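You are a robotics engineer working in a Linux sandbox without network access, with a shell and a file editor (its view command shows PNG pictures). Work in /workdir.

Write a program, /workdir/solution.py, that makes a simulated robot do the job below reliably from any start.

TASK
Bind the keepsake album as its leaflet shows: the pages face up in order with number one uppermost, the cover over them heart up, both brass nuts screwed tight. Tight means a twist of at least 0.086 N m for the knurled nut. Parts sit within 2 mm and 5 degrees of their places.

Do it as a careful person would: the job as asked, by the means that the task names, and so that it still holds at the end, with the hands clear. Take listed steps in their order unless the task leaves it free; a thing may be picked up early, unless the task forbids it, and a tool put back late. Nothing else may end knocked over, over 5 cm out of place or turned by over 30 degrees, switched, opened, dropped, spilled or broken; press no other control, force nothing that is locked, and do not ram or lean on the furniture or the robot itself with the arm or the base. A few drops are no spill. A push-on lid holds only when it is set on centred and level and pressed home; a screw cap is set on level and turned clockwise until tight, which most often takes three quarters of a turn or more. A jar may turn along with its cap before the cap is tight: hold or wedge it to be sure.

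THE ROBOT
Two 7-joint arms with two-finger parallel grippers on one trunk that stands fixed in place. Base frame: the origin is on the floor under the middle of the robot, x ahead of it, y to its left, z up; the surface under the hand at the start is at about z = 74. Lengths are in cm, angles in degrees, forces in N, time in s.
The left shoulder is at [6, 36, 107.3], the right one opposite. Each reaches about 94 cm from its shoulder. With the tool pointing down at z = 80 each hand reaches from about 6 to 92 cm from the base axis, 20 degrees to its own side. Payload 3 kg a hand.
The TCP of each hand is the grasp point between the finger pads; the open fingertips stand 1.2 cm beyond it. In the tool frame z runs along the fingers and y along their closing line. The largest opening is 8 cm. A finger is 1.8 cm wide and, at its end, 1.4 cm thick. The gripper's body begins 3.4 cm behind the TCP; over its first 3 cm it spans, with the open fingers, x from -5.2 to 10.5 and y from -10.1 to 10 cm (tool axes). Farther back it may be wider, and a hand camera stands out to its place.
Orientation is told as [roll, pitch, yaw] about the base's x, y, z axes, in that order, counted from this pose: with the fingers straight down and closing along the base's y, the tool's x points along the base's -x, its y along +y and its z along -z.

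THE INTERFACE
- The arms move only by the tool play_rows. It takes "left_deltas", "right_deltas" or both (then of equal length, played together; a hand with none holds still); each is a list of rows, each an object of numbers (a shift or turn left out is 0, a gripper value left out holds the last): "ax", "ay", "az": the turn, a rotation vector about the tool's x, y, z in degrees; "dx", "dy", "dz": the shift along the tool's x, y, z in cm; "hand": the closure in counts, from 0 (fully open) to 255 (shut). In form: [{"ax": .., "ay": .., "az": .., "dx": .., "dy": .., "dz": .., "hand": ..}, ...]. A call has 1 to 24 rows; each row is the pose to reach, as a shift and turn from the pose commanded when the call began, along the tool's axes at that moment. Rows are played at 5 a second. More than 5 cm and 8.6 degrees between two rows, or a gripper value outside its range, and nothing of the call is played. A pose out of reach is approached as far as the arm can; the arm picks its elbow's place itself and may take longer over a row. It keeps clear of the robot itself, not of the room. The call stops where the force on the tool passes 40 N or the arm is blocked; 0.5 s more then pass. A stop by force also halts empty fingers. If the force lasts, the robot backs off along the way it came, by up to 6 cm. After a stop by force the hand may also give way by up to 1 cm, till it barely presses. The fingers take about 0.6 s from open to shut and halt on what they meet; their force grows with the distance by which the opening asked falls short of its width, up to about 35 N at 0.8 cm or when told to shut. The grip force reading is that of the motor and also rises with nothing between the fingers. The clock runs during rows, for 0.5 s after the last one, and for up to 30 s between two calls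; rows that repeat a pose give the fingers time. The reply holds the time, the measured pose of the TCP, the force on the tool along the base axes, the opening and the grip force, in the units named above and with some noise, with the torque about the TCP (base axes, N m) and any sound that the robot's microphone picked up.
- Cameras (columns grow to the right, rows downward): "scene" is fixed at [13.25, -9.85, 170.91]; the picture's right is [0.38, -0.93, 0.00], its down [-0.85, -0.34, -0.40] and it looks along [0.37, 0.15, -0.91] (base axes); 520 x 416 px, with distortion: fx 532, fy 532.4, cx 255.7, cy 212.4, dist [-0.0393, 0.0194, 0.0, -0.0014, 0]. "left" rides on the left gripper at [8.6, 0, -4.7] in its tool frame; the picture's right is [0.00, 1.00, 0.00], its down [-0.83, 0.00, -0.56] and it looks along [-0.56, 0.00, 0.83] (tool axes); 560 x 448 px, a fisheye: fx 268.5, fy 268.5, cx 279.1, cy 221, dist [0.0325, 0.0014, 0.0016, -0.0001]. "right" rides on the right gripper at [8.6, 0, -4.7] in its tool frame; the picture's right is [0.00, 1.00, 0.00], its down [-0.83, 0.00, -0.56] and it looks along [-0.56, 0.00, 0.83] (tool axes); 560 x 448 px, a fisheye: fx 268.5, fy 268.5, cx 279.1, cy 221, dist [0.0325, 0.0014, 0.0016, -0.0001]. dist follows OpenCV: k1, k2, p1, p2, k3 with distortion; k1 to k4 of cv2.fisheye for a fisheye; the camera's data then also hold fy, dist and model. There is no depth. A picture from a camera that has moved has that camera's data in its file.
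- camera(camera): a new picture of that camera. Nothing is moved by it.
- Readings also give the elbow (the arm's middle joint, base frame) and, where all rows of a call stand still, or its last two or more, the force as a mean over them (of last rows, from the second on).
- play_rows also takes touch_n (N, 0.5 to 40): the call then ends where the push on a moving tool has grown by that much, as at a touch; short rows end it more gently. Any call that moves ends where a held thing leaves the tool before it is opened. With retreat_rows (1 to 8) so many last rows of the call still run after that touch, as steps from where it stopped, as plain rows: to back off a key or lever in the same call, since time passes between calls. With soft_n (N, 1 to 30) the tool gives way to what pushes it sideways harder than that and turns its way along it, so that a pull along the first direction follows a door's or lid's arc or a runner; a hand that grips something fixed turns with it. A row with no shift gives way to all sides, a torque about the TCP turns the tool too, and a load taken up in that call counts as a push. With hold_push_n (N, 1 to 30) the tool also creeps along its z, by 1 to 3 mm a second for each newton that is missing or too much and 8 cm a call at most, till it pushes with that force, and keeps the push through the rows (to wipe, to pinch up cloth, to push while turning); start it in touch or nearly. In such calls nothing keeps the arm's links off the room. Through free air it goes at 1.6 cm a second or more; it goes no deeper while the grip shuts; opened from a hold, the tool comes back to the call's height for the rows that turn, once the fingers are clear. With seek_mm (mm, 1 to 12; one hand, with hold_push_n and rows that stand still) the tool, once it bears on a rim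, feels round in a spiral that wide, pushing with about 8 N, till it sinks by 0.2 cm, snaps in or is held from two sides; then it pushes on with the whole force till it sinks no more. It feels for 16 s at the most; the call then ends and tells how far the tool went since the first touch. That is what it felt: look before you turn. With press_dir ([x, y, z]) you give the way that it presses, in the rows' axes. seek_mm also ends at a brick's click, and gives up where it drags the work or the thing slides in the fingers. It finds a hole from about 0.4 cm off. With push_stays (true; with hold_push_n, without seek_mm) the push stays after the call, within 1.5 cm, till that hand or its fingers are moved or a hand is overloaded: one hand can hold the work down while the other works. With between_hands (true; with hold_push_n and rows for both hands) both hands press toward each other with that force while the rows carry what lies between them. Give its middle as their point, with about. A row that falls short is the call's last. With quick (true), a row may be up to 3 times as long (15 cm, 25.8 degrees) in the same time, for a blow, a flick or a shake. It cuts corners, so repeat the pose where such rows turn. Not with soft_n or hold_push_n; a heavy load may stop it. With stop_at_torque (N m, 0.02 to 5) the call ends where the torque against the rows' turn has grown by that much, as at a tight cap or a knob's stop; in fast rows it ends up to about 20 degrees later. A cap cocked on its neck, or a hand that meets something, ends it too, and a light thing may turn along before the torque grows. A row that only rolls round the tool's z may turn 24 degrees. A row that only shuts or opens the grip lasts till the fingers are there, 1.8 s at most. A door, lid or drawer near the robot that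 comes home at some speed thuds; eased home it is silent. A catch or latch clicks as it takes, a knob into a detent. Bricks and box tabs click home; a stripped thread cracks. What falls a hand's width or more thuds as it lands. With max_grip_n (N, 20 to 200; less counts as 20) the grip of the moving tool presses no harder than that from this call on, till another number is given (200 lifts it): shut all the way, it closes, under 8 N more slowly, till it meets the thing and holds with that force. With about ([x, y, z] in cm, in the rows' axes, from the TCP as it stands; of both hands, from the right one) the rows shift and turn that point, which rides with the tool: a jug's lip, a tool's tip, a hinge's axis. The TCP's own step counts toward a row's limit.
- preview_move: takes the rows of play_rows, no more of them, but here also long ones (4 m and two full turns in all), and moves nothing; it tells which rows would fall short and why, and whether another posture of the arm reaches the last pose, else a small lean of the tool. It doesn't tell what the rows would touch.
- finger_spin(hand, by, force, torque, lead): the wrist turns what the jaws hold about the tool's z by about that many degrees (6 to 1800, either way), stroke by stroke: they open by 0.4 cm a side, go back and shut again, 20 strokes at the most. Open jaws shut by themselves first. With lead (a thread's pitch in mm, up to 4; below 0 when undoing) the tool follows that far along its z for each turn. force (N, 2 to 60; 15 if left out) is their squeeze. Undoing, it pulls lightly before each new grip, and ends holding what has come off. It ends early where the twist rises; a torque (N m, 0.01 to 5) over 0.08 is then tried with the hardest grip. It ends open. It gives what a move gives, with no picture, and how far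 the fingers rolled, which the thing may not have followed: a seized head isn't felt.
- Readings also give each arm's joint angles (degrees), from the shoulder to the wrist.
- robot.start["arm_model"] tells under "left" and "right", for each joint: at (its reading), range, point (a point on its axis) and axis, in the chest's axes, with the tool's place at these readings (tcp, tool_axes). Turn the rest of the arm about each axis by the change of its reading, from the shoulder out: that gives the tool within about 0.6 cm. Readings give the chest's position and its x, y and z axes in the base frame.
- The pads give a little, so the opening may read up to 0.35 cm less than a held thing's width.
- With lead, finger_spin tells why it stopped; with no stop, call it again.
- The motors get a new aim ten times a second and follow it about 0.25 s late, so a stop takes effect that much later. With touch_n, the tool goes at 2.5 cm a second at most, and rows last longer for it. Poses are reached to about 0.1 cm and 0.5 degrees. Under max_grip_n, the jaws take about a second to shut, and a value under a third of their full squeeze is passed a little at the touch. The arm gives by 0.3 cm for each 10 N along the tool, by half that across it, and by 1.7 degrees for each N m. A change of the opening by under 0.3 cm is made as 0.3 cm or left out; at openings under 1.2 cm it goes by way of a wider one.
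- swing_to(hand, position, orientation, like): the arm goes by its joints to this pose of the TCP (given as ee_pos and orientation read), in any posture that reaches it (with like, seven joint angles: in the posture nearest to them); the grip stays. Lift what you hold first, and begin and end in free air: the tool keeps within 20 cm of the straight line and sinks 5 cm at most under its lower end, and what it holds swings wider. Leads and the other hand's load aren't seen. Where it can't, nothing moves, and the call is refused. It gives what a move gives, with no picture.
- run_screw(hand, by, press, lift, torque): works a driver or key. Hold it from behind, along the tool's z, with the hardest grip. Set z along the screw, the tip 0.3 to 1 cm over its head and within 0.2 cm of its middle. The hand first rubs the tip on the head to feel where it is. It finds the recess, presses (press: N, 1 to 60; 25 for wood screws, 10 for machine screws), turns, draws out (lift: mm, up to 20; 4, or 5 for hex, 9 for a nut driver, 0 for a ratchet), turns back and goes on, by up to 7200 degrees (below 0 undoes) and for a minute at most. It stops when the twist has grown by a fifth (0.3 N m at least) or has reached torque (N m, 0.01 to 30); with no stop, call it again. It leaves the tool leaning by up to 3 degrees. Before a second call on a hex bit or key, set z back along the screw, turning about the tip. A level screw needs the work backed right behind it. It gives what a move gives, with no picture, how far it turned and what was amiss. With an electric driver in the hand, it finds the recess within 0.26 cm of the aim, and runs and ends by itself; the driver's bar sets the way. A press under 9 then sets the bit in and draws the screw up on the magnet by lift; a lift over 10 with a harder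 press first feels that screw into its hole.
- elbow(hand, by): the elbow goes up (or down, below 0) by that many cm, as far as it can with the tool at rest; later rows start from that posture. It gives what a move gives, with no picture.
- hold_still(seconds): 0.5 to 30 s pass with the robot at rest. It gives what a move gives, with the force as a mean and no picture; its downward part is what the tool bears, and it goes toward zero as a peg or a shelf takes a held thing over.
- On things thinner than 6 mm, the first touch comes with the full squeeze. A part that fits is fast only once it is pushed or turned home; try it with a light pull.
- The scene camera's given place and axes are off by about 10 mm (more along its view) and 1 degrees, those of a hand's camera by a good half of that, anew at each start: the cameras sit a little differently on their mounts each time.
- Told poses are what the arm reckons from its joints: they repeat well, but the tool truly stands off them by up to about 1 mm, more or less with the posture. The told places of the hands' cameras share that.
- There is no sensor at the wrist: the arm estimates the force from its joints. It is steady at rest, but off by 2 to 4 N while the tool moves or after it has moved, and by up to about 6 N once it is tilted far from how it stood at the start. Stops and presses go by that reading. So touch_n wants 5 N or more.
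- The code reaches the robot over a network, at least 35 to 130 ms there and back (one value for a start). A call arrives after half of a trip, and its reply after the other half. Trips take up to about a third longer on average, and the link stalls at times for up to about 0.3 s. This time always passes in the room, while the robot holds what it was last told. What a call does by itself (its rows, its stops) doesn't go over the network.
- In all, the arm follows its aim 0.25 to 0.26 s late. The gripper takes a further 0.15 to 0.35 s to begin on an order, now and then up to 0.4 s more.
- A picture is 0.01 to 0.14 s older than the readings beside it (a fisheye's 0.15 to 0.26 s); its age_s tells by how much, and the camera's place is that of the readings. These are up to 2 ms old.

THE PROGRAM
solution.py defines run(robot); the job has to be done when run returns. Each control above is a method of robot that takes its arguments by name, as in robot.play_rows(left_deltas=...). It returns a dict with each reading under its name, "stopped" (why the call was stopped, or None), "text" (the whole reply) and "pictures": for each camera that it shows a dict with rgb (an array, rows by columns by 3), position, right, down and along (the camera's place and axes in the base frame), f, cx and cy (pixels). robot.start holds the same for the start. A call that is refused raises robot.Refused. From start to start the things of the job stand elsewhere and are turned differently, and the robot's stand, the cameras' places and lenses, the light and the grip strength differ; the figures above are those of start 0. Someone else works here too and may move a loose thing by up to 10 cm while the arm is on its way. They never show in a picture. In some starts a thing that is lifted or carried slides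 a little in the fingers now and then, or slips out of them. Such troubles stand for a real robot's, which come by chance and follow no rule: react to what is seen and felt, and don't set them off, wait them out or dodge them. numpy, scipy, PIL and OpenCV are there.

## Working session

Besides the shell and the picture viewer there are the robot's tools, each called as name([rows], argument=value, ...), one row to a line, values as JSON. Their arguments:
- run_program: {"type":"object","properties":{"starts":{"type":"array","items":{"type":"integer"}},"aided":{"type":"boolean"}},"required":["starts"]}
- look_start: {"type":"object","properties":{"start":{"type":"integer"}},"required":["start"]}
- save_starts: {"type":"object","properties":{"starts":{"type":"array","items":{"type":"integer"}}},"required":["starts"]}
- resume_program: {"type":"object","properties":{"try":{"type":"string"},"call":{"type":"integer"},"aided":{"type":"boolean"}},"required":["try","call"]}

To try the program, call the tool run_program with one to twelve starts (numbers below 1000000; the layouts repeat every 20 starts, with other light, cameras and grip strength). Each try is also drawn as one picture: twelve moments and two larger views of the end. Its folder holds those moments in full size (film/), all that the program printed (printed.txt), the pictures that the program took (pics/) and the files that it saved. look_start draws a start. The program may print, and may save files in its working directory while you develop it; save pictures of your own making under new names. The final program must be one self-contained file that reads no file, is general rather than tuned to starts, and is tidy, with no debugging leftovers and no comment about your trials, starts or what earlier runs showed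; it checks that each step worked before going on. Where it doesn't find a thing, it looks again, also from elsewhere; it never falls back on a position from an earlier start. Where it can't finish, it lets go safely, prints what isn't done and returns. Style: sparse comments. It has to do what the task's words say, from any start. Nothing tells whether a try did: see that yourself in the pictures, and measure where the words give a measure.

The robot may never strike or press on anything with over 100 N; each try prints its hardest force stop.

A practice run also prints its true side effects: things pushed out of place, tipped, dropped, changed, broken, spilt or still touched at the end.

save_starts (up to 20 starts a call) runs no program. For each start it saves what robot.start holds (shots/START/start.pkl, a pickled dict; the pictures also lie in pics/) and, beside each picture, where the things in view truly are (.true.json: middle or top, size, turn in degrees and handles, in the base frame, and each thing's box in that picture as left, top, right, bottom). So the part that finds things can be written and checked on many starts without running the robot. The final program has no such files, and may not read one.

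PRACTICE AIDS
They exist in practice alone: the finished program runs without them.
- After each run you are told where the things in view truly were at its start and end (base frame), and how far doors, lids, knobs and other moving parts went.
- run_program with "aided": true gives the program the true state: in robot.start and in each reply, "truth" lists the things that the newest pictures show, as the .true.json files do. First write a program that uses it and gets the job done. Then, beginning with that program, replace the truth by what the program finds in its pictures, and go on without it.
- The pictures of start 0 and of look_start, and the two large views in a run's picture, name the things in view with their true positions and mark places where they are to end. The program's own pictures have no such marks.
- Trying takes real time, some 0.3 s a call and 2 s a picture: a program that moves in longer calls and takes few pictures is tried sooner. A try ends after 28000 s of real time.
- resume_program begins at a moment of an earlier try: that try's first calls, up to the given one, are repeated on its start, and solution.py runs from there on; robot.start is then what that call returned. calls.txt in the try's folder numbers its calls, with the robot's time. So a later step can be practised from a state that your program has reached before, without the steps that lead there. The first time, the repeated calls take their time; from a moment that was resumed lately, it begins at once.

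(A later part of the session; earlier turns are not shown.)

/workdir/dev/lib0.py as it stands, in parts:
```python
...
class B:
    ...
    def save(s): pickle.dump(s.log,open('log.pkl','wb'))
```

run_program(starts=[412,413,414,415,416,417,418,419,5421,6428,7435,8446])

```text
start 412: the program ran to its end; ended at 878 s after 407 calls; force stops 0; side effects: none; picture: runs/035_start412/film.png
truly, at the start (base frame, cm): page four middle [57.7, -25.6, 76.1], turned -90.0 degrees; page three middle [47.7, 24.4, 76.1], turned -90.0 degrees; page two middle [57.7, 24.4, 76.1], turned -90.0 degrees; page one middle [47.7, -25.6, 76.1], turned -90.0 degrees; front cover middle [37.7, 24.4, 76.1], turned -90.0 degrees; knurled nut middle [41.1, -1.6, 75.5], turned 141.0 degrees; knurled nut middle [64.4, -26.4, 74.6], turned -88.0 degrees; back cover with posts middle [50.2, -0.6, 76.3], turned -90.0 degrees; keepsake album project board middle [46.2, -0.6, 74.9], turned -90.0 degrees; keepsake album leaflet middle [77.6, -3.3, 87.3], turned -92.0 degrees; cardboard base middle [71.8, 48.9, 74.5], turned 70.0 degrees
truly, at the end (base frame, cm): page four middle [50.2, -0.6, 75.6], turned -90.0 degrees; page three middle [50.2, -0.6, 75.9], turned -90.0 degrees; page two middle [50.2, -0.6, 76.2], turned -90.0 degrees; page one middle [50.2, -0.6, 76.6], turned -90.0 degrees; front cover middle [50.2, -0.6, 76.9], turned -90.0 degrees; knurled nut middle [48.3, 5.2, 77.8], turned -122.0 degrees; knurled nut middle [52.1, 5.2, 77.8], turned 21.0 degrees
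The fingers have lost page two; looking for it.
The album is bound.

start 413: the program ran to its end; ended at 839 s after 359 calls; force stops 0; side effects: none; picture: runs/035_start413/film.png
truly, at the start (base frame, cm): page four middle [57.7, -25.6, 76.1], turned -90.0 degrees; page three middle [47.7, 24.4, 76.1], turned -90.0 degrees; page two middle [57.7, 24.4, 76.1], turned -90.0 degrees; page one middle [47.7, -25.6, 76.1], turned -90.0 degrees; front cover middle [37.7, 24.4, 76.1], turned -90.0 degrees; knurled nut middle [41.1, -17.5, 75.5], turned 84.0 degrees; knurled nut middle [61.7, -10.6, 75.5], turned 18.0 degrees; keepsake album leaflet middle [77.8, -5.1, 87.3], turned -90.0 degrees; back cover with posts middle [50.2, -0.6, 76.3], turned -90.0 degrees; keepsake album project board middle [46.2, -0.6, 74.9], turned -90.0 degrees; cardboard base middle [74.1, 47.3, 74.5], turned 74.0 degrees
truly, at the end (base frame, cm): page four middle [50.2, -0.5, 75.6], turned -90.0 degrees; page three middle [50.2, -0.5, 75.9], turned -90.0 degrees; page two middle [50.2, -0.5, 76.2], turned -90.0 degrees; page one middle [50.2, -0.5, 76.6], turned -90.0 degrees; front cover middle [50.2, -0.5, 76.9], turned -90.0 degrees; knurled nut middle [52.1, 5.3, 77.8], turned 175.0 degrees; knurled nut middle [48.3, 5.3, 77.8], turned 114.0 degrees
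The album is bound.

start 414: the program ran to its end; ended at 802 s after 358 calls; force stops 0; side effects: none; picture: runs/035_start414/film.png
truly, at the start (base frame, cm): page four middle [57.7, -35.6, 76.1], turned -90.0 degrees; page three middle [47.7, 14.4, 76.1], turned -90.0 degrees; page two middle [57.7, 14.4, 76.1], turned -90.0 degrees; page one middle [47.7, -35.6, 76.1], turned -90.0 degrees; front cover middle [37.7, 14.4, 76.1], turned -90.0 degrees; knurled nut middle [37.4, -16.9, 75.5], turned 130.0 degrees; knurled nut middle [48.1, -25.8, 75.5], turned 137.0 degrees; keepsake album leaflet middle [75.8, -10.3, 87.3], turned -92.0 degrees; cardboard base middle [56.5, 37.7, 74.5], turned 78.0 degrees; back cover with posts middle [50.2, -10.6, 76.3], turned -90.0 degrees; keepsake album project board middle [46.2, -10.6, 74.9], turned -90.0 degrees
truly, at the end (base frame, cm): page four middle [50.2, -10.6, 75.6], turned -90.0 degrees; page three middle [50.2, -10.6, 75.9], turned -89.0 degrees; page two middle [50.2, -10.6, 76.2], turned -90.0 degrees; page one middle [50.2, -10.6, 76.6], turned -90.0 degrees; front cover middle [50.2, -10.7, 76.9], turned -90.0 degrees; knurled nut middle [52.1, -4.8, 77.8], turned -136.0 degrees; knurled nut middle [48.3, -4.8, 77.8], turned -125.0 degrees
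The album is bound.

start 415: the program ran to its end; ended at 807 s after 354 calls; force stops 0; side effects: none; picture: runs/035_start415/film.png
truly, at the start (base frame, cm): page four middle [57.7, -20.6, 76.1], turned -90.0 degrees; page three middle [47.7, 29.4, 76.1], turned -90.0 degrees; page two middle [57.7, 29.4, 76.1], turned -90.0 degrees; page one middle [47.7, -20.6, 76.1], turned -90.0 degrees; front cover middle [37.7, 29.4, 76.1], turned -90.0 degrees; knurled nut middle [56.5, -5.0, 75.5], turned 73.0 degrees; knurled nut middle [33.5, 2.8, 75.5], turned -105.0 degrees; back cover with posts middle [50.2, 4.4, 76.3], turned -90.0 degrees; keepsake album project board middle [46.2, 4.4, 74.9], turned -90.0 degrees; keepsake album leaflet middle [77.0, -1.2, 87.3], turned -91.0 degrees; cardboard base middle [55.7, 53.6, 74.5], turned 82.0 degrees
truly, at the end (base frame, cm): page four middle [50.2, 4.5, 75.6], turned -90.0 degrees; page three middle [50.2, 4.4, 75.9], turned -90.0 degrees; page two middle [50.2, 4.4, 76.2], turned -90.0 degrees; page one middle [50.2, 4.4, 76.6], turned -90.0 degrees; front cover middle [50.2, 4.4, 76.9], turned -90.0 degrees; knurled nut middle [48.3, 10.2, 77.8], turned 171.0 degrees; knurled nut middle [52.1, 10.2, 77.8], turned -10.0 degrees
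The album is bound.

start 416: the program ran to its end; ended at 861 s after 381 calls; force stops 0; side effects: none; picture: runs/035_start416/film.png
truly, at the start (base frame, cm): page four middle [57.7, -20.6, 76.1], turned -90.0 degrees; page three middle [47.7, 29.4, 76.1], turned -90.0 degrees; page two middle [57.7, 29.4, 76.1], turned -90.0 degrees; page one middle [47.7, -20.6, 76.1], turned -90.0 degrees; front cover middle [37.7, 29.4, 76.1], turned -90.0 degrees; knurled nut middle [47.6, -30.7, 75.5], turned -1.0 degrees; knurled nut middle [35.6, -4.1, 75.5], turned 103.0 degrees; cardboard base middle [71.1, 52.8, 74.5], turned 82.0 degrees; back cover with posts middle [50.2, 4.4, 76.3], turned -90.0 degrees; keepsake album leaflet middle [77.3, -3.7, 87.3], turned -94.0 degrees; keepsake album project board middle [46.2, 4.4, 74.9], turned -90.0 degrees
truly, at the end (base frame, cm): page four middle [50.2, 4.4, 75.6], turned -90.0 degrees; page three middle [50.2, 4.4, 75.9], turned -90.0 degrees; page two middle [50.2, 4.4, 76.2], turned -90.0 degrees; page one middle [50.2, 4.4, 76.6], turned -90.0 degrees; front cover middle [50.2, 4.4, 76.9], turned -90.0 degrees; knurled nut middle [48.3, 10.2, 77.8], turned 98.0 degrees; knurled nut middle [52.1, 10.2, 77.8], turned -154.0 degrees
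The album is bound.

start 417: the program ran to its end; ended at 870 s after 407 calls; force stops 0; side effects: none; picture: runs/035_start417/film.png
truly, at the start (base frame, cm): page four middle [57.7, -20.6, 76.1], turned -90.0 degrees; page three middle [47.7, 29.4, 76.1], turned -90.0 degrees; page two middle [57.7, 29.4, 76.1], turned -90.0 degrees; page one middle [47.7, -20.6, 76.1], turned -90.0 degrees; front cover middle [37.7, 29.4, 76.1], turned -90.0 degrees; knurled nut middle [28.3, -23.9, 74.9], turned 93.0 degrees; knurled nut middle [28.3, -13.7, 74.6], turned 105.0 degrees; keepsake album leaflet middle [76.8, -3.3, 87.3], turned -96.0 degrees; back cover with posts middle [50.2, 4.4, 76.3], turned -90.0 degrees; cardboard base middle [54.2, 54.3, 74.5], turned 101.0 degrees; keepsake album project board middle [46.2, 4.4, 74.9], turned -90.0 degrees
truly, at the end (base frame, cm): page four middle [50.2, 4.5, 75.6], turned -91.0 degrees; page three middle [50.2, 4.4, 75.9], turned -90.0 degrees; page two middle [50.2, 4.4, 76.2], turned -90.0 degrees; page one middle [50.2, 4.4, 76.6], turned -90.0 degrees; front cover middle [50.2, 4.4, 76.9], turned -90.0 degrees; knurled nut middle [48.3, 10.2, 77.8], turned 70.0 degrees; knurled nut middle [52.1, 10.2, 77.8], turned -158.0 degrees
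The album is bound.

start 418: the program ran to its end; ended at 836 s after 359 calls; force stops 0; side effects: none; picture: runs/035_start418/film.png
truly, at the start (base frame, cm): page four middle [67.7, -20.6, 76.1], turned -90.0 degrees; page three middle [57.7, 29.4, 76.1], turned -90.0 degrees; page two middle [67.7, 29.4, 76.1], turned -90.0 degrees; page one middle [57.7, -20.6, 76.1], turned -90.0 degrees; front cover middle [47.7, 29.4, 76.1], turned -90.0 degrees; knurled nut middle [50.0, 11.5, 75.5], turned -93.0 degrees; knurled nut middle [53.4, -2.6, 75.5], turned -18.0 degrees; back cover with posts middle [60.2, 4.4, 76.3], turned -90.0 degrees; keepsake album project board middle [56.2, 4.4, 74.9], turned -90.0 degrees; cardboard base middle [71.7, 55.0, 74.5], turned 81.0 degrees; keepsake album leaflet middle [88.9, 9.3, 87.3], turned -91.0 degrees
truly, at the end (base frame, cm): page four middle [60.3, 4.4, 75.6], turned -90.0 degrees; page three middle [60.2, 4.4, 75.9], turned -90.0 degrees; page two middle [60.2, 4.4, 76.2], turned -90.0 degrees; page one middle [60.2, 4.5, 76.6], turned -90.0 degrees; front cover middle [60.2, 4.4, 76.9], turned -90.0 degrees; knurled nut middle [62.2, 10.2, 77.8], turned 1.0 degrees; knurled nut middle [58.4, 10.2, 77.8], turned 76.0 degrees
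The album is bound.

start 419: the program ran to its end; ended at 791 s after 359 calls; force stops 0; side effects: none; picture: runs/035_start419/film.png
truly, at the start (base frame, cm): page four middle [57.7, -20.6, 76.1], turned -90.0 degrees; page three middle [47.7, 29.4, 76.1], turned -90.0 degrees; page two middle [57.7, 29.4, 76.1], turned -90.0 degrees; page one middle [47.7, -20.6, 76.1], turned -90.0 degrees; front cover middle [37.7, 29.4, 76.1], turned -90.0 degrees; knurled nut middle [33.6, -22.5, 75.5], turned -170.0 degrees; knurled nut middle [48.8, -6.4, 75.5], turned 174.0 degrees; keepsake album leaflet middle [78.2, 2.3, 87.3], turned -92.0 degrees; back cover with posts middle [50.2, 4.4, 76.3], turned -90.0 degrees; keepsake album project board middle [46.2, 4.4, 74.9], turned -90.0 degrees; cardboard base middle [70.5, 53.7, 74.5], turned 96.0 degrees
truly, at the end (base frame, cm): page four middle [50.2, 4.4, 75.6], turned -91.0 degrees; page three middle [50.2, 4.4, 75.9], turned -90.0 degrees; page two middle [50.2, 4.4, 76.2], turned -90.0 degrees; page one middle [50.2, 4.4, 76.6], turned -91.0 degrees; front cover middle [50.2, 4.4, 76.9], turned -90.0 degrees; knurled nut middle [52.1, 10.3, 77.8], turned -71.0 degrees; knurled nut middle [48.3, 10.3, 77.8], turned -26.0 degrees
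The album is bound.

start 5421: the program ran to its end; ended at 810 s after 373 calls; force stops 0; side effects: none; picture: runs/035_start5421/film.png
truly, at the start (base frame, cm): page four middle [57.7, -20.6, 76.1], turned -90.0 degrees; page three middle [47.7, 29.4, 76.1], turned -90.0 degrees; page two middle [57.7, 29.4, 76.1], turned -90.0 degrees; page one middle [47.7, -20.6, 76.1], turned -90.0 degrees; front cover middle [37.7, 29.4, 76.1], turned -90.0 degrees; knurled nut middle [52.3, -8.5, 75.5], turned -155.0 degrees; knurled nut middle [29.8, -11.3, 75.5], turned 12.0 degrees; keepsake album leaflet middle [78.4, 3.2, 87.3], turned -97.0 degrees; cardboard base middle [72.7, 50.7, 74.5], turned 84.0 degrees; back cover with posts middle [50.2, 4.4, 76.3], turned -90.0 degrees; keepsake album project board middle [46.2, 4.4, 74.9], turned -90.0 degrees
truly, at the end (base frame, cm): page four middle [50.2, 4.4, 75.6], turned -90.0 degrees; page three middle [50.2, 4.4, 75.9], turned -90.0 degrees; page two middle [50.2, 4.4, 76.2], turned -90.0 degrees; page one middle [50.2, 4.4, 76.6], turned -90.0 degrees; front cover middle [50.2, 4.4, 76.9], turned -90.0 degrees; knurled nut middle [48.3, 10.2, 77.8], turned -55.0 degrees; knurled nut middle [52.1, 10.2, 77.8], turned 105.0 degrees
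The fingers have lost the cover; looking for it.
The album is bound.

start 6428: the program ran to its end; ended at 890 s after 395 calls; force stops 0; side effects: none; picture: runs/035_start6428/film.png
truly, at the start (base frame, cm): page four middle [57.7, -20.6, 76.1], turned -90.0 degrees; page three middle [47.7, 29.4, 76.1], turned -90.0 degrees; page two middle [57.7, 29.4, 76.1], turned -90.0 degrees; page one middle [47.7, -20.6, 76.1], turned -90.0 degrees; front cover middle [37.7, 29.4, 76.1], turned -90.0 degrees; knurled nut middle [42.5, -5.8, 75.5], turned 26.0 degrees; knurled nut middle [33.5, -1.8, 75.5], turned -172.0 degrees; keepsake album leaflet middle [76.5, 1.8, 87.3], turned -86.0 degrees; back cover with posts middle [50.2, 4.4, 76.3], turned -90.0 degrees; keepsake album project board middle [46.2, 4.4, 74.9], turned -90.0 degrees
truly, at the end (base frame, cm): page four middle [50.2, 4.4, 75.6], turned -90.0 degrees; page three middle [50.2, 4.4, 75.9], turned -90.0 degrees; page two middle [50.2, 4.4, 76.2], turned -90.0 degrees; page one middle [50.2, 4.4, 76.6], turned -90.0 degrees; front cover middle [50.2, 4.3, 76.9], turned -90.0 degrees; knurled nut middle [48.4, 10.2, 77.8], turned 122.0 degrees; knurled nut middle [52.2, 10.2, 77.8], turned -75.0 degrees
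The fingers have lost page four; looking for it.
The fingers have lost page two; looking for it.
The album is bound.

start 7435: the program ran to its end; ended at 810 s after 361 calls; force stops 0; side effects: none; picture: runs/035_start7435/film.png
truly, at the start (base frame, cm): page four middle [57.7, -20.6, 76.1], turned -90.0 degrees; page three middle [47.7, 29.4, 76.1], turned -90.0 degrees; page two middle [57.7, 29.4, 76.1], turned -90.0 degrees; page one middle [47.7, -20.6, 76.1], turned -90.0 degrees; front cover middle [37.7, 29.4, 76.1], turned -90.0 degrees; knurled nut middle [56.5, -5.0, 75.5], turned 73.0 degrees; knurled nut middle [33.5, 2.8, 75.5], turned -105.0 degrees; keepsake album leaflet middle [77.0, -1.2, 87.3], turned -91.0 degrees; back cover with posts middle [50.2, 4.4, 76.3], turned -90.0 degrees; cardboard base middle [55.7, 53.6, 74.5], turned 82.0 degrees; keepsake album project board middle [46.2, 4.4, 74.9], turned -90.0 degrees
truly, at the end (base frame, cm): page four middle [50.2, 4.4, 75.6], turned -90.0 degrees; page three middle [50.3, 4.4, 75.9], turned -90.0 degrees; page two middle [50.2, 4.4, 76.2], turned -90.0 degrees; page one middle [50.3, 4.4, 76.6], turned -90.0 degrees; front cover middle [50.2, 4.4, 76.9], turned -90.0 degrees; knurled nut middle [48.3, 10.2, 77.8], turned 173.0 degrees; knurled nut middle [52.1, 10.2, 77.8], turned -9.0 degrees
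The album is bound.

start 8446: the program ran to its end; ended at 882 s after 429 calls; force stops 0; side effects: none; picture: runs/035_start8446/film.png
truly, at the start (base frame, cm): page four middle [57.7, -30.6, 76.1], turned -90.0 degrees; page three middle [47.7, 19.4, 76.1], turned -90.0 degrees; page two middle [57.7, 19.4, 76.1], turned -90.0 degrees; page one middle [47.7, -30.6, 76.1], turned -90.0 degrees; front cover middle [37.7, 19.4, 76.1], turned -90.0 degrees; knurled nut middle [37.8, -17.5, 75.5], turned 127.0 degrees; knurled nut middle [28.1, -25.0, 74.9], turned 89.0 degrees; cardboard base middle [63.6, 43.9, 74.5], turned 102.0 degrees; back cover with posts middle [50.2, -5.6, 76.3], turned -90.0 degrees; keepsake album project board middle [46.2, -5.6, 74.9], turned -90.0 degrees; keepsake album leaflet middle [75.8, -8.7, 87.3], turned -91.0 degrees
truly, at the end (base frame, cm): page four middle [50.2, -5.6, 75.6], turned -90.0 degrees; page three middle [50.1, -5.6, 75.9], turned -90.0 degrees; page two middle [50.2, -5.6, 76.2], turned -90.0 degrees; page one middle [50.2, -5.6, 76.6], turned -90.0 degrees; front cover middle [50.2, -5.6, 76.9], turned -90.0 degrees; knurled nut middle [52.1, 0.2, 77.8], turned -147.0 degrees; knurled nut middle [48.3, 0.2, 77.8], turned 75.0 degrees
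The fingers have lost page four; looking for it.
The fingers have lost page two; looking for it.
The album is bound.
```

```bash
cd /workdir; sed -n 900,1250p solution.py
```

```text
    def survey(self):
        for arm in self.arms:
            arm.grip(8)
            view = self.overview(arm, [46, 28 * arm.sign, 0], 25, -90 * arm.sign)
            learn_cast(view, Chart((50, 0), np.array([25, 50]), arm.mat, 3))
            self.note_sheets(view, [*SHEETS, BACK])

    def look_for(self, sheet):
        """Looks over the whole table again, from other places, till the sheet shows plainly."""
        self.scores.pop(sheet, None)
        self.places.pop(sheet, None)
        for height in (24, 14, 19):
            self.misses += 1
            for arm, y, yaw in ((self.left, 0, 0), (self.left, 24, 0), (self.right, -26, 0), (self.left, 4, -90)):
                self.free(arm).grip(8)
                self.note_sheets(self.overview(arm, [48, y, 0] + 4 * self.stray, height, yaw), [sheet])
                if self.scores.get(sheet, 0) > 0.6:
                    break
            if sheet in self.places:
                return
        raise Trouble(f"{sheet.name} is nowhere to be seen")

    def calibrate(self, arm):
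        """Finds the true seat of the arm's camera from a loose page seen from all round."""
        for attempt in range(4):
            pages = [s for s in SHEETS[:4] if s in self.places and s not in self.stack]
            pages.sort(key=lambda s: np.linalg.norm(self.places[s].p[:2] - [48, 25 * arm.sign]))
            if not pages:
                self.look_for(SHEETS[3 - attempt])
                continue
            page = pages[attempt // 2 % len(pages)]
            near = self.places[page]
            half_turn = -180 if self.free(arm) is self.left else 90
            views = []
            for yaw, pitch, x, y, height in ((half_turn, 0, 3, 0, 10), (0, 0, 5, 6, 11), (0, 0, 5, -6, 11),
                                             (0, 30, 0, 0, 10), (0, -12, 3, 0, 11), (-90, 0, 5, 0, 11), (-90, 0, 0, 0, 4)):
                pose = tool_pose(near.p, yaw, pitch)
                if arm.move(pose.shifted(-pose.R @ [x, y, height])):
                    views.append(arm.look())
            if len(views) >= 5:
                found = find_sheet(page, views[-2], near, 10, np.arange(0, 360, 10))
                found = calibrate(page, found.pose, views)
                if found.share > 0.45:
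                    self.places[page] = found.pose
                    drop = PAGE_THICK + RISER * (found.pose.p[2] > arm.mat + PAGE_THICK + RISER / 2)
                    arm.mat, arm.calibrated = found.pose.p[2] - drop, True
                    return
            self.look_for(page)
        raise Trouble(f"the {arm.side} camera could not be calibrated")

    def find_album(self, arm):
        """Finds the back cover, or the top of the stack on it, and by the posts which way it points."""
        top = self.stack[-1] if self.stack else BACK
        for _ in range(3):
            if top not in self.places:
                self.look_for(top)
            near = self.places[top]
            self.use(arm).grip(8)
            arm.move(tool_pose(near.p + [5, 0, 10] + self.stray, 0))
            views = [arm.look()]
            found = find_sheet(top, views[0], near, 11, np.arange(0, 360, 6))
            if found.share > 0.4:
                arm.move(tool_pose(found.pose.p + [1, 3, 6] + self.stray, 0))
                views.append(arm.look())
                pose = fit(top, levelled(found.pose), views, (0.5, 0.5, 0.5, 0.3, 0.3, 2)).pose
                ways = [levelled(pose).nudged([0, 0, -self.stack_height, 0, 0, a]) for a in (0, 180)]
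                if self.album:
                    ways = [max(ways, key=lambda way: way.R[:, 0] @ self.album.R[:, 0])]
                best = max((fit(POSTS, way, views, (0.2, 0.2, 0.2, 0.01, 0.01, 1), (6, 4, 3, 2)) for way in ways),
                           key=lambda f: f.share)
                if best.share > 0.4 or self.album:
                    self.album, self.album_lost = best.pose if best.share > 0.4 else ways[0], False
                    self.reseat(arm, self.homes.setdefault(BACK, self.album))
                    self.places[top] = self.album.shifted(UP * self.stack_height)
                    return
            del self.places[top]
        raise Trouble("the posts could not be found")

    def measure_posts(self, arm, sides, views):
        spread = (0.3, 0.3, 0.15, 0.01, 0.01, 2 if len(sides) == 2 else 0.01)
        fits = []
        for x, y in ((0, 0), (0.4, 0), (-0.4, 0), (0, 0.4), (0, -0.4)):
            fits.append(fit(Posts(sides), self.album.nudged([x, y, 0, 0, 0, 0]), views, spread, (10, 6, 4, 2)))
            if fits[-1].share > 0.65:
                break
        best = max(fits, key=lambda f: f.share)
        self.album_lost = best.share < 0.5 or min(agreement(Posts([s]), best.pose, views) for s in sides) < 0.25
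        if self.album_lost:
            self.misses += 1
        else:
            self.album = best.pose.at_height(arm.mat + BACK_THICK)
        return not self.album_lost

    # ------------------------------------------------------------ the album as a whole

    def clasp(self, arm):
        """Closes the fingers on the sides of the whole stack, well away from the posts."""
        for x in (-3, -1):
            arm.grip(7.4)
            top = over(self.album, x, TIP + self.stack_height)
            if arm.move(top.shifted(UP * 2.5)) and arm.glide(top.shifted(UP * 0.4), step=1.5):
                if arm.lower(over(self.album, x, TIP - 0.25), 0.3) < 0.3:
                    arm.grip(0)
                    return True
                arm.rise(SWING_HEIGHT)
        return False

    def reseat(self, arm, holder):
        """Sets the album back between the corners that hold it, if it has left them."""
        ends = [[-HALF_LENGTH, 0, 0], [HALF_LENGTH, 0, 0]]
        if np.abs(self.album(ends) - holder(ends)).max() > 0.8 and self.clasp(arm):
            arm.home = holder @ self.album.inverse() @ arm.aim
            arm.put_back()
            arm.rise(SWING_HEIGHT)
            self.album = holder

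    def square(self, arm):
        """Evens the edges of the stack."""
        if self.clasp(arm) and arm.opening > 2 * HALF_WIDTH + 0.04:
            arm.grip(6.4)
            arm.grip(0, FULL_GRIP)
        if arm.opening > 2 * HALF_WIDTH + 0.15:
            print("The edges of the stack are not quite even.")
        arm.grip(7.4)

    # ------------------------------------------------------------ pages and cover

    def seat(self, sheet):
        return self.album.shifted(UP * (self.stack_height + sheet.thick))

    def is_seated(self, sheet, pose):
        off = self.seat(sheet).inverse() @ pose
        shift = np.abs(off([HOLE_X, 0, 0]) - [HOLE_X, 0, 0])
        return (shift < [0.25, 0.25, 0.35]).all() and off.tilt < 2.5 and abs(heading(off.R[:, 0])) < 3

    def locate_sheet(self, arm, sheet):
        """Measures the sheet's place from two near views. Gives the first of them, or None."""
        near = self.places[sheet]
        arm.grip(7.4)
        for _ in range(3):
            if not arm.move(over(levelled(near), -4, 9)):
                return None
            high = arm.look()
            found = fit(sheet, near, [high], (1, 1, 1, 3, 3, 5), (10, 8, 5, 3, 2))
            if found.share < 0.7:
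                found = max(found, find_sheet(sheet, high, near, 12, np.arange(0, 360, 6)), key=lambda f: f.share)
            if found.share < 0.4:
                return None
            near = self.places[sheet] = found.pose
            close = over(levelled(near), 0, 3.4)
            close = close.at_height(max(close.p[2], arm.mat + CARRY_HEIGHT - 0.5))
            if np.linalg.norm(high.tool.p - over(levelled(near), -4, 9).p) > 5 or not arm.move(close):
                continue
            low = arm.look()
            found = fit(sheet, near, [high, low], (0.5, 0.5, 0.5, 4, 4, 2))
            if agreement(sheet, found.pose, [low]) > 0.4:
                self.places[sheet] = found.pose
                return high
        return None

    def feel_face(self, arm, pose):
        """The pose of a level sheet, with its height taken by touch."""
        arm.grip(1.5)
        arm.glide(over(pose, 0, TIP + 0.6), step=1.5)
        touched = arm.lower(over(pose, 0, TIP - 0.7), 0.1) > 0
        felt = pose.at_height(arm.tool.p[2] - TIP) if touched else pose
        arm.glide(over(felt, 0, TIP + 2.8), step=1.5)
        return felt

    def shove(self, arm, edge, way):
        """Pushes a sheet some way by a point on its upper edge, with the shut fingers."""
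        tool = tool_pose(edge - 2.2 * way, self.yaw)
        arm.grip(0)
        if arm.move(tool.at_height(arm.aim.p[2])):
            if arm.lower(tool.at_height(TIP + np.clip(edge[2] - 0.4, arm.mat + 0.08, arm.mat + RISER + 0.1)), 0.25):
                arm.glide(arm.aim.shifted(UP * 0.12))
            arm.glide(arm.aim.shifted(6 * way), step=0.3, touch_n=8)
        arm.rise(SWING_HEIGHT)

    def sideways_shove(self, pose):
        """The point and the way to push a leaning sheet off its prop, clear of the posts."""
        side = np.sign(pose.R[2, 1])
        downhill = -side * levelled(pose).R[:, 1]

        def cost(x):
            path = pose([x, side * HALF_WIDTH, 0]) + np.outer(np.arange(-3, 5), downhill)
            return abs(x) + 10 * sum(max(2 - self.post_distance(path, s).min(), 0) for s in SIDES)

        return pose([min(range(-5, 6), key=cost), side * HALF_WIDTH, 0]), downhill

    def endways_shoves(self, pose, chart, blocked):
        """The points and the ways to slide a sheet along its length, the one toward more room first."""
        flat = levelled(pose)

        def cost(sign):
            behind = chart.read(blocked, flat(ring(1.2, 0) - [sign * (HALF_LENGTH + 2.2), 0, 0])).mean()
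            return freest_grasp(chart, blocked, flat.nudged([4 * sign, 0, 0, 0, 0, 0]))[0] + 2 * behind

        return [(pose([-sign * HALF_LENGTH, 0, 0]), sign * flat.R[:, 0]) for sign in sorted(SIDES, key=cost)]

    def grasp_sheet(self, arm, sheet, propped, chart, blocked):
        """Takes the sheet by its long edges. Gives its pose in the tool's frame, or None."""
        pose, reach = self.places[sheet], sheet.thick
        if propped:
            # Only upright fingers get down to an edge that rests on the mat.
            pose, reach = levelled(pose).at_height(arm.mat + sheet.thick), reach - 0.09
        elif pose.tilt < 2.5:
            pose = levelled(pose)
            on_risers = abs(pose.p[2] - sheet.thick - RISER - arm.mat) < 0.2 and np.linalg.norm(pose.p - self.album.p) > 14
            # Elsewhere it may lie on another sheet, which the fingers must not catch.
            pose, reach = (pose, reach + 0.25) if on_risers else (self.feel_face(arm, pose), reach - 0.09)
        _, x, opening = freest_grasp(chart, blocked, pose)
        arm.grip(opening)
        above = over(pose, x, TIP + 0.6)
        arrived = arm.glide(above.at_height(max(above.p[2], arm.aim.p[2])), above, step=0.5, touch_n=15)
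        short = arm.lower(over(pose, x, TIP - reach)) if arrived else reach
        if short < reach - 0.12:
            if short:
                arm.glide(arm.aim.shifted(UP * 0.03))
            if arm.take(2 * HALF_WIDTH):
                held = Pose(FLIP, (arm.tool.inverse() @ pose).p * [1, 0, 1])
                arm.home = self.homes.setdefault(sheet, pose) @ held.inverse()
                return arm.tool.inverse() @ self.places[sheet] if propped else held
            arm.grip(opening)
        arm.rise(CARRY_HEIGHT + 1)
        return None

    def pick_sheet(self, arm, sheet, view):
        """Grasps the sheet, or else brings it into a better place for the next attempt."""
        pose = self.places[sheet]
        chart = Chart(pose.p, 15, pose.p[2], 8)
        colour, seen = chart.lay(view)
        own = (np.abs(pose.inverse()(chart.points)[..., :2]) < [HALF_LENGTH + 0.3, HALF_WIDTH + 0.3]).all(-1)
        blocked = off_mat(colour) & seen & ~own | self.on_album(chart.points)
        lean = abs(pose.R[2, 1])
        propped = lean > 0.17 and pose.p[2] - HALF_WIDTH * lean < arm.mat + 1
        tries = sum(np.linalg.norm(place - pose.p) < 2.5 for place in self.blocked_places)
        awkward = lean > 0.28 or freest_grasp(chart, blocked, levelled(pose))[0] > 0.6
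        hopeless = propped and (lean > 0.4 or awkward and tries < 3)
        held = None if hopeless else self.grasp_sheet(arm, sheet, propped, chart, blocked)
        if held is None:
            self.blocked_places.append(pose.p)
            shoves = [self.sideways_shove(pose) if propped else None]
            if not self.on_album(pose.p):
                shoves += self.endways_shoves(pose, chart, blocked)
            if shoves[tries % len(shoves)]:
                self.shove(arm, *shoves[tries % len(shoves)])
        return held

    def held_sheet(self, sheet, held, view):
        """The sheet's pose in the fingers now; it may have slid or tipped since it was last seen."""
        spread = (0.5, 0.2, 0.2, 1.5, 5, 2)
        best = fit(sheet, view.tool @ held, [view], spread, (10, 8, 5, 3, 2))
        if best.share < 0.75:
            starts = [view.tool @ held.nudged([x, 0, 0, 0, tip, 0]) for x in (0, -0.7, 0.7) for tip in (0, -7, 7)]
            best = max([best, *(fit(sheet, s, [view], spread, (12, 8, 5, 3, 2)) for s in starts)], key=lambda f: f.share)
        return view.tool.inverse() @ best.pose if best.share > 0.5 else None

    def thread_sheet(self, arm, sheet, held):
        """Lowers the held sheet over both posts and lets it go on the stack."""
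        def tool_at(underside, back=0.0):
            return self.album.nudged([-back, 0, underside + sheet.thick, 0, 0, 0]) @ held.inverse()

        if held.p[0] > 0.5 or angle_between(held.R[:, 2], -UP) > 9:
            return False
        # The way leads out of the sheet's own row, across the free mat, and in along the album's line.
        start = (arm.aim @ held).p
        in_line = tool_at(POST_HEIGHT + 1.0, -np.clip(self.album.inverse()(start)[0], -14, 14))
        in_row = in_line.shifted(self.beside(min(self.depth(start), 4), 0) - self.album.p)
        arm.carry(in_row, CARRY_HEIGHT)
        arm.carry(in_line, CARRY_HEIGHT)
        if not arm.carry(tool_at(POST_HEIGHT + 1.0, 2.6), CARRY_HEIGHT):
            return False
        holes = [[HOLE_X, HOLE_Y, 0], [HOLE_X, -HOLE_Y, 0]]
        for _ in range(5):
            lookout = tool_at(POST_HEIGHT + 0.8, 2.6).shifted(0.7 * self.album_lost * self.stray)
            if not arm.glide(lookout, step=1.5) or not arm.holds(2 * HALF_WIDTH):
                return False
            view = arm.look()
            held = self.held_sheet(sheet, held, view)
            if held is None or angle_between(held.R[:, 2], -UP) > 12:
                return False
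            if not self.measure_posts(arm, SIDES, [view]):
                continue
            fingers = max(TIP - held.p[2] - sheet.thick, 0)
            last = self.stack_height + fingers + 0.06
            if not arm.glide(tool_at(POST_HEIGHT + 0.8), tool_at(POST_HEIGHT + 0.25), step=1.0):
                continue
            short = arm.lower(tool_at(max(POST_HEIGHT - 0.55, last)))
            if not arm.holds(2 * HALF_WIDTH):
                return False
            view = arm.look()
            now = self.held_sheet(sheet, held, view)
            if now is not None:
                here = (self.album.inverse() @ view.tool @ now)(holes)
                held = now
                sunk = here[:, 2].max() < POST_HEIGHT + sheet.thick - 0.25
                if short < 0.25 and sunk and np.abs(here - holes)[:, :2].max() < 0.2:
                    if last < POST_HEIGHT - 0.55:
                        arm.lower(arm.aim.shifted(UP * (last - POST_HEIGHT + 0.55)), 0.25)
                    arm.grip(6.8)
                    return True
            arm.rise(CARRY_HEIGHT)
        return False

    def bind(self, sheet):
        for _ in range(12):
            if sheet not in self.places:
                self.look_for(sheet)
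            home = self.homes.get(sheet, self.places[sheet])
            arm = self.use(self.right if home.p[1] < self.album.p[1] else self.left)
            if self.album_lost:
                self.find_album(arm)
            view = self.locate_sheet(arm, sheet)
            if view is None or not sheet.face_up(self.places[sheet], view):
                del self.places[sheet]
                continue
            if self.is_seated(sheet, self.places[sheet]):
                return
            held = self.pick_sheet(arm, sheet, view)
            if held is None:
                continue
            if self.thread_sheet(arm, sheet, held):
                seat = self.places[sheet] = self.seat(sheet)
                arm.glide(arm.aim.shifted(UP * 3), over(seat, -2, 6), step=1.5)
                found = fit(sheet, seat, [arm.look()], (0.3, 0.3, 0.3, 3, 3, 3))
                if found.share > 0.5 and self.is_seated(sheet, found.pose):
                    return
            elif arm.holds(2 * HALF_WIDTH):
                arm.put_back()
                self.places[sheet] = self.homes[sheet]
            else:
                print(f"The fingers have lost {sheet.name}; looking for it.")
                self.places[sheet] = levelled(arm.tool @ held).at_height(arm.mat + RISER)
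        raise Trouble(f"{sheet.name} could not be put on the posts face up")

    # ------------------------------------------------------------ nuts

    def foot(self, side):
        """Where a post comes out of the stack."""
        return self.album([HOLE_X, side * HOLE_Y, self.stack_height])

    def post_distance(self, points, side):
        return np.linalg.norm((points - self.foot(side))[..., :2], axis=-1)

    def post_radius(self, side):
        return NUT_R if side in self.tight else POST_R

    def without_posts(self, view):
        """The view with the posts, and the tight nuts on them, left out of its brass patches."""
        for side in SIDES:
```

```bash
cd /workdir; sed -n 1250,1570p solution.py
```

```text
        for side in SIDES:
            top = NUT_HEIGHT if side in self.tight else POST_HEIGHT - self.stack_height
            view.leave_out(self.foot(side) + np.vstack([ring(self.post_radius(side) + 0.15, z) for z in (0, top + 0.15)]))
        return view

    def nut_spots(self, arm, view, on_album):
        """The places of brass patches that haven't been looked at yet, on the album or off it."""
        eye, spots = view.camera.p, []
        for low, _ in brass_blobs(self.without_posts(view), arm.mat + 0.7):
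            high = low + (eye - low) * (BACK_THICK + self.stack_height) / (eye[2] - low[2])
            over_album = self.on_album(high)
            place = high if over_album else low
            new = all(np.linalg.norm(place - spot) > 1.6 for spot in self.rejected)
            if over_album == on_album and new and -30 < self.depth(place) < 16 and abs(place[1] - self.album.p[1]) < 46:
                spots.append(place)
        return spots

    def next_spot(self):
        """Where a loose nut seems to be. One that has fallen on the album is in the way, so it comes first."""
        if not self.album_clear:
            arm = self.use(self.left)
            arm.grip(8)
            fallen = self.nut_spots(arm, self.overview(arm, self.beside(6, 3) + self.stray, 12, self.yaw), True)
            if fallen:
                return fallen[0]
            self.album_clear = True
        for arm, depth, left, yaw in ((self.left, -13, -2, 0), (self.right, -4, -22, 90), (self.left, -4, 22, -90),
                                      (self.left, 0, 0, 0), (self.right, -10, -26, 0), (self.left, -10, 24, 0)):
            if not self.spots:
                self.use(arm).grip(8)
                view = self.overview(arm, self.beside(depth, left) + 2 * self.stray, 21, self.yaw + yaw)
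                self.spots = self.nut_spots(arm, view, False)
        if self.spots:
            return self.spots.pop(0)
        self.rejected.clear()
        self.misses += 1
        return None

    def nut_views(self, arm, spot, places):
        """Views of a spot that lies at these places in the tool's frame, with the hand kept off the leaflet."""
        views = []
        yaws = (0, 40, -40, 80, -80) if self.depth(spot) < 3 else (0,)
        for place in places:
            for pitch, yaw in product((0, 20, -15), yaws):
                pose = tool_pose(spot + self.stray, self.yaw + yaw, pitch)
                pose = pose.shifted(-pose.R @ place)
                excess = max(self.depth(pose.p) - max(self.depth(spot), 11), 0)
                pose = pose.shifted(-excess * turn(UP * self.yaw)[:, 0])
                pose = pose.at_height(max(pose.p[2], arm.mat + CARRY_HEIGHT))
                if arm.reaches(pose) and arm.move(pose):
                    views.append(self.without_posts(arm.look()))
                    break
        return views

    def support(self, arm, nut):
        """The height of what the nut rests on."""
        z = nut.p[2] - middle_height(nut)
        known = min((arm.mat, arm.mat - MAT_THICK, self.album.p[2] + self.stack_height), key=lambda k: abs(k - z))
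        return known if abs(known - z) < 0.35 else z

    def plan_grasp(self, arm, nut, view):
        """The freest grasp with the nut's axis square to the closing line, as the tool's pose and an opening."""
        ground = self.support(arm, nut)
        middle = nut.at_height(ground + middle_height(nut)).p
        chart = Chart(middle, 5, max(ground, arm.mat) + 0.2, 12)
        colour, seen = chart.lay(view)
        if ground == arm.mat:
            inland = (np.abs(self.depth(chart.points) + 3.5) < 14.5) & (np.abs(chart.points[..., 1] - self.album.p[1]) < 35)
            blocked = off_mat(colour) & inland | (is_brass(colour) > 0.5)
        else:
            blocked = ~off_mat(colour) if ground < arm.mat else is_brass(colour) > 0.5
        hidden = np.linalg.norm(np.cross(chart.points - view.camera.p, unit(middle - view.camera.p)), axis=-1) < 1.2
        blocked &= seen & ~hidden
        for side in SIDES:
            blocked |= self.post_distance(chart.points, side) < self.post_radius(side) + 0.3
        if lies(nut):
            closed = heading(nut.R[:, 2]) + 180
            yaws = [(closed, 0.0), (closed + 180, 1.5)]
        else:
            yaws = [(self.yaw - arm.sign * a, abs(a) / 400) for a in range(-45, 135, 15)]
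        pitches = [(-20, 0.0), (0, 0.5)] if nut.tilt > 135 else [(0, 0.0), (-20, 2.0)]

        def placed(yaw, pitch, x, opening):
            tool = tool_pose(middle, yaw, pitch)
            along = (ground + 0.22 + finger_drop(pitch) - middle[2]) / np.cos(np.radians(pitch))
            tool = tool.shifted(-tool.R @ [x, 0, along])
            failed = sum(np.linalg.norm(bad.p - tool.p) < 0.6 and angle_between(bad.R[:, 0], tool.R[:, 0]) < 17
                         for bad in self.bad_grasps)
            cost = 6 * crowding(chart, blocked, tool, NUT_R, opening) + abs(x) + (3.2 - opening) / 7 + 1.5 * failed
            return cost, tool, opening

        options = []
        for (yaw, yaw_cost), (pitch, pitch_cost) in product(yaws, pitches + [(20, 2.0)]):
            a = np.radians(yaw - self.yaw)
            extent = max(2.3 * abs(np.cos(a)) + 10 * abs(np.sin(a)), -10.5 * np.cos(a)) + 6 * (pitch > 0)
            near_leaflet = max(self.depth(middle) + extent - 16.5, 0)
            cost, *grasp = min((placed(yaw, pitch, x, opening) for x in (0, 0.25, -0.25, 0.5, -0.5) for opening in (3.2, 2.5)),
                               key=lambda option: option[0])
            options.append((cost + yaw_cost + pitch_cost + near_leaflet, *grasp))
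        options.sort(key=lambda option: option[0])
        return next((o[1:] for o in options if arm.reaches(o[1], o[1].at_height(arm.mat + CARRY_HEIGHT))), None)

    def pick_nut(self, arm, spot):
        """Takes the nut at a spot. Gives its pose in the tool's frame, z toward the closed end, or None."""
        arm.grip(3.2)
        views = self.nut_views(arm, spot, ((7.5, 0, 7), (1, 4 * arm.sign, 4.5)))
        nut = measure_nut(views, spot) if views else None
        if nut is None:
            self.rejected.append(spot)
            return None
        if any(self.post_distance(nut.p, side) < 0.5 for side in SIDES):
            return None
        for _ in range(2):
            nut = with_axis(nut, closed_end(nut, views))
            plan = self.plan_grasp(arm, nut, views[0])
            if plan is None:
                return None
            tool, opening = plan
            if not arm.move(tool.at_height(max(tool.p[2] + 2.8, arm.mat + CARRY_HEIGHT - 0.5))):
                return None
            views.append(self.without_posts(arm.look()))
            still_there = any(np.linalg.norm(place - nut.p) < 1.2 for place, _ in brass_blobs(views[-1], nut.p[2]))
            again = measure_nut(views, nut.p) or nut
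            if not still_there or np.linalg.norm(again.p - nut.p) > 0.6:
                return None
            again = with_axis(again, closed_end(again, views))
            nut, same = again, angle_between(again.R[:, 2], nut.R[:, 2]) < 30
            if same:
                break
        plan = self.plan_grasp(arm, nut, views[0])
        if plan is not None and angle_between(plan[0].R[:, 1], tool.R[:, 1]) < 20:
            tool, opening = plan
        nut = nut.at_height(self.support(arm, nut) + middle_height(nut))
        arm.grip(opening)
        arm.glide(tool.at_height(arm.aim.p[2]), tool.shifted(UP * 1.8), step=1.5)
        if arm.lower(tool, 0.25) < 0.3:
            if arm.take(2 * NUT_R):
                held = arm.tool.inverse() @ nut
                return with_axis(Pose(held.R, held.p * [1, 0, 1]), held.R[:, 2] * [1, 0, 1])
            arm.grip(opening)
        arm.rise(CARRY_HEIGHT)
        self.bad_grasps.append(tool)
        self.spots.insert(0, nut.p)
        return None

    def stage_nut(self, arm, held):
        """Sets the held nut on the free mat before the album, tipped toward standing. False if it is lost."""
        needed = wrap(heading([-held.R[2, 2], held.R[0, 2]]) - 45) + 45
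        upright = abs(needed) < 30
        pitch = needed if upright else 55 * (needed > 0)
        places = [self.beside(depth, left) for left in (0, -6, 6, -12, 11) for depth in (-13.5, -11.5)]
        places = [p for p in places if all(np.linalg.norm((p - s)[:2]) > 6.5 for s in self.spots)]
        yaws = (0, -45 * arm.sign) if upright else (-90 * arm.sign, 90 * arm.sign)
        for place, yaw in product(places, yaws):
            tool = tool_pose(place, self.yaw + yaw, pitch)
            lowest = min((tool @ held)(Nut.cloud)[:, 2].min() - tool.p[2], -finger_drop(pitch))
            tool = tool.at_height(arm.mat - lowest + 0.06)
            if arm.reaches(tool, tool.at_height(arm.mat + SWING_HEIGHT)):
                break
        else:
            raise Trouble("there is no room to set a nut down")
        arrived = arm.carry(tool, CARRY_HEIGHT) and arm.glide(tool.shifted(UP * 0.9), step=1.5)
        lost = arm.empty
        if arrived and not lost:
            arm.lower(tool)
            self.spots.insert(0, (tool @ held).p)
            arm.grip(3.4)
        arm.put_back()
        arm.rise(SWING_HEIGHT)
        return not lost

    def over_post(self, side, depth, height):
        """The upright tool, counted from the tip of a post."""
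        tip = self.album([HOLE_X, side * HOLE_Y, POST_HEIGHT])
        return tool_pose(tip + turn(UP * self.yaw) @ [depth, 0, height], self.yaw)

    def start_nut(self, arm, held, side):
        """Sets the held nut onto a post. False leaves it in the fingers, if it is still there."""
        if not arm.carry(self.over_post(side, 6.5, 3.2), CARRY_HEIGHT) or not arm.holds(2 * NUT_R):
            return False
        views = [arm.look()]
        arm.glide(self.over_post(side, 2.8, 2.3), step=1.5)
        views.append(arm.look())
        if not self.measure_posts(arm, [side], views) or not arm.holds(2 * NUT_R):
            return False
        seen = fit(NUT, views[1].tool @ held, views[1:], (0.1, 0.1, 0.05, 2, 2, 0.01), (8, 5, 3, 2))
        now = views[1].tool.inverse() @ seen.pose
        if seen.share < 0.4 or np.linalg.norm(now.p - held.p) > 0.15 or np.hypot(*now.p[:2]) > 0.2:
            return False

        def mouth_at(height):
            tool = self.over_post(side, 0, height)
            return tool.shifted(-tool.R @ (now.p + UP * NUT_HEIGHT / 2))

        if not arm.glide(mouth_at(0.7), mouth_at(0.25), step=1.0):
            return False
        return arm.lower(mouth_at(-0.35), 0.1) < 0.6 and arm.holds(2 * NUT_R)

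    def nut_gap(self, arm, side):
        """How far the nut on a post stands over the cover, or None if there is none on it."""
        foot = self.foot(side)
        arm.grip(3.2)
        arm.glide(arm.aim.shifted(UP * 2), step=1.5)
        views = self.nut_views(arm, foot, ((6, 0, 5), (0, 0, 4)))
        fits = [fit(NUT_TOP, Pose(np.eye(3), foot + UP * (NUT_HEIGHT / 2 + gap)), views, (0.2, 0.2, 0.3, 2, 2, 0.01))
                for gap in (0, 0.4)]
        best = max(fits, key=lambda f: f.share)
        off = best.pose.p - foot
        if best.share < 0.45 or np.hypot(*off[:2]) > 0.75:
            return None
        gap = off[2] - NUT_HEIGHT / 2
        if gap < 0.3:
            self.album = self.album.shifted(off * [1, 1, 0])
        return gap

    def straddle(self, arm, side, gap):
        """Brings the open fingers round a nut that sits on a post."""
        height = self.stack_height + gap + 0.25 + TIP - POST_HEIGHT
        arm.grip(3.2, FULL_GRIP)
        arm.move(self.over_post(side, 0, height + 2))
        arm.lower(self.over_post(side, 0, height), 0.25)

    def wind(self, arm):
        """Turns the nut in strokes so short that no finger comes between the posts. True if the twist rose."""
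        start = tool_pose(arm.aim.p, self.yaw + STROKE / 2).at_height(self.album.p[2] + self.stack_height + TIP + 0.4)
        arm.spin(STROKE / 2, SEAT_TORQUE)
        for _ in range(30):
            if arm.opening < 2 * NUT_R or not arm.glide(start):
                break
            if arm.spin(STROKE, SEAT_TORQUE):
                if arm.glide(start):
                    arm.spin(40, FINAL_TORQUE)
                return True
        return False

    def screw(self, arm, side):
        """Turns the nut down till it is tight on the cover. A nut that won't go down is taken off again."""
        for _ in range(3):
            twisted = self.wind(arm)
            gap = self.nut_gap(arm, side)
            if gap is None:
                return False
            if gap < 0.3 and twisted:
                return True
            self.straddle(arm, side, gap)
        if gap < 0.3:
            print("The fingers slip on a nut that is down on the cover; its twist could not be measured.")
            return True
        arm.spin(-1800, FINAL_TORQUE)
        if arm.take(2 * NUT_R):
            self.stage_nut(arm, Pose(FLIP, UP * 0.8))
        return False

    def refind_nut(self, arm, side):
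        """Straddles a nut that has come to sit on the post without the fingers."""
        gap = self.nut_gap(arm, side)
        if gap is not None:
            self.straddle(arm, side, gap)
        return gap is not None

    def bring_nut(self, sides):
        """One attempt to get a nut onto a free post. Gives that post, with the left fingers round the nut, or None."""
        spot = self.next_spot()
        if spot is None:
            return None
        for side in sides:
            if self.post_distance(spot, side) < 0.8 and self.refind_nut(self.use(self.left), side):
                return side
        upright = tool_pose(spot, self.yaw)
        able = [a for a in self.arms if a.reaches(upright.shifted(UP * 0.7), upright.shifted(UP * CARRY_HEIGHT))]
        arm = self.use(able[0] if able else min(self.arms, key=lambda a: np.linalg.norm(spot - a.shoulder)))
        held = self.pick_nut(arm, spot)
        if held is None:
            self.misses += 1
            return None
        ready = arm is self.left and angle_between(held.R[:, 2], -UP) < 5 and abs(held.p[0]) < 0.15
        if ready and self.start_nut(arm, held, sides[0]):
            return sides[0]
        if not self.stage_nut(arm, held):
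            print("The fingers have lost a nut; looking for it.")
        return None

    def fasten(self):
        """Screws one more nut tight."""
        sides = sorted(set(SIDES) - set(self.tight), key=lambda side: self.depth(self.foot(side)))
        for _ in range(16):
            if self.album_lost:
                self.find_album(self.left)
            side = self.bring_nut(sides)
            if side and self.screw(self.left, side):
                self.tight.append(side)
                return
            self.album_clear = False
        raise Trouble("a nut could not be screwed on")

    def do(self):
        self.survey()
        self.find_album(self.right)
        for sheet in SHEETS:
            self.bind(sheet)
            self.stack.append(sheet)
        while len(self.tight) < 2:
            self.fasten()
        self.square(self.use(self.left))

    def undone(self):
        missing = [f"{sheet.name} is not on the posts" for sheet in SHEETS if sheet not in self.stack]
        return missing + [f"{2 - len(self.tight)} of the nuts not tight"] * (len(self.tight) < 2)


def run(robot):
    job = Job(robot)
    try:
        job.do()
        print("The album is bound.")
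    except Exception as trouble:
        print(f"Stopped: {trouble}. Not done: {'; '.join(job.undone()) or 'evening the stack'}.")
    for arm in job.arms:
        arm.put_back()
        arm.park()
```

```bash
cd /workdir; cmp solution.py dev/solution_034.py && echo same; python - <<'E'
from PIL import Image
S=[412,413,414,415,416,417,418,419,5421,6428,7435,8446]
ims=[Image.open(f'runs/035_start{s}/film.png') for s in S]
W=Image.new('RGB',(2000,1200))
for i,im in enumerate(ims):
    W.paste(im.crop((70,600,570,1000)),((i%4)*500,(i//4)*400))
W.save('dev/m035.png')
E
for d in runs/034_* runs/035_*; do echo "$d: $(cat $d/printed.txt | tr '\n' '|')"; done; ls runs/035_start412; head -5 runs/035_start412/calls.txt; grep -ci "thud" runs/03[45]_*/calls.txt
```

```text
same
runs/034_start400: The album is bound.|
runs/034_start401: The album is bound.|
runs/034_start402: The album is bound.|
runs/034_start403: The album is bound.|
runs/034_start404: The album is bound.|
runs/034_start405: The album is bound.|
runs/034_start406: The album is bound.|
runs/034_start407: The album is bound.|
runs/034_start408: The fingers have lost page three; looking for it.|The album is bound.|
runs/034_start409: The album is bound.|
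runs/034_start410: The album is bound.|
runs/034_start411: The fingers have lost page three; looking for it.|The fingers have lost a nut; looking for it.|The fingers have lost a nut; looking for it.|The album is bound.|
runs/035_start412: The fingers have lost page two; looking for it.|The album is bound.|
runs/035_start413: The album is bound.|
runs/035_start414: The album is bound.|
runs/035_start415: The album is bound.|
runs/035_start416: The album is bound.|
runs/035_start417: The album is bound.|
runs/035_start418: The album is bound.|
runs/035_start419: The album is bound.|
runs/035_start5421: The fingers have lost the cover; looking for it.|The album is bound.|
runs/035_start6428: The fingers have lost page four; looking for it.|The fingers have lost page two; looking for it.|The album is bound.|
runs/035_start7435: The album is bound.|
runs/035_start8446: The fingers have lost page four; looking for it.|The fingers have lost page two; looking for it.|The album is bound.|
calls.txt
film
film.png
pics
printed.txt
solution.py
1 1.0 s play_rows
2 3.9 s swing_to
3 5.0 s hold_still
4 5.0 s camera
5 7.1 s play_rows
runs/034_start400/calls.txt:0
runs/034_start401/calls.txt:0
runs/034_start402/calls.txt:0
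runs/034_start403/calls.txt:0
runs/034_start404/calls.txt:0
runs/034_start405/calls.txt:0
runs/034_start406/calls.txt:0
runs/034_start407/calls.txt:0
runs/034_start408/calls.txt:0
runs/034_start409/calls.txt:0
runs/034_start410/calls.txt:0
runs/034_start411/calls.txt:0
runs/035_start412/calls.txt:0
runs/035_start413/calls.txt:0
runs/035_start414/calls.txt:0
runs/035_start415/calls.txt:0
runs/035_start416/calls.txt:0
runs/035_start417/calls.txt:0
runs/035_start418/calls.txt:0
runs/035_start419/calls.txt:0
runs/035_start5421/calls.txt:0
runs/035_start6428/calls.txt:0
runs/035_start7435/calls.txt:0
runs/035_start8446/calls.txt:0
```

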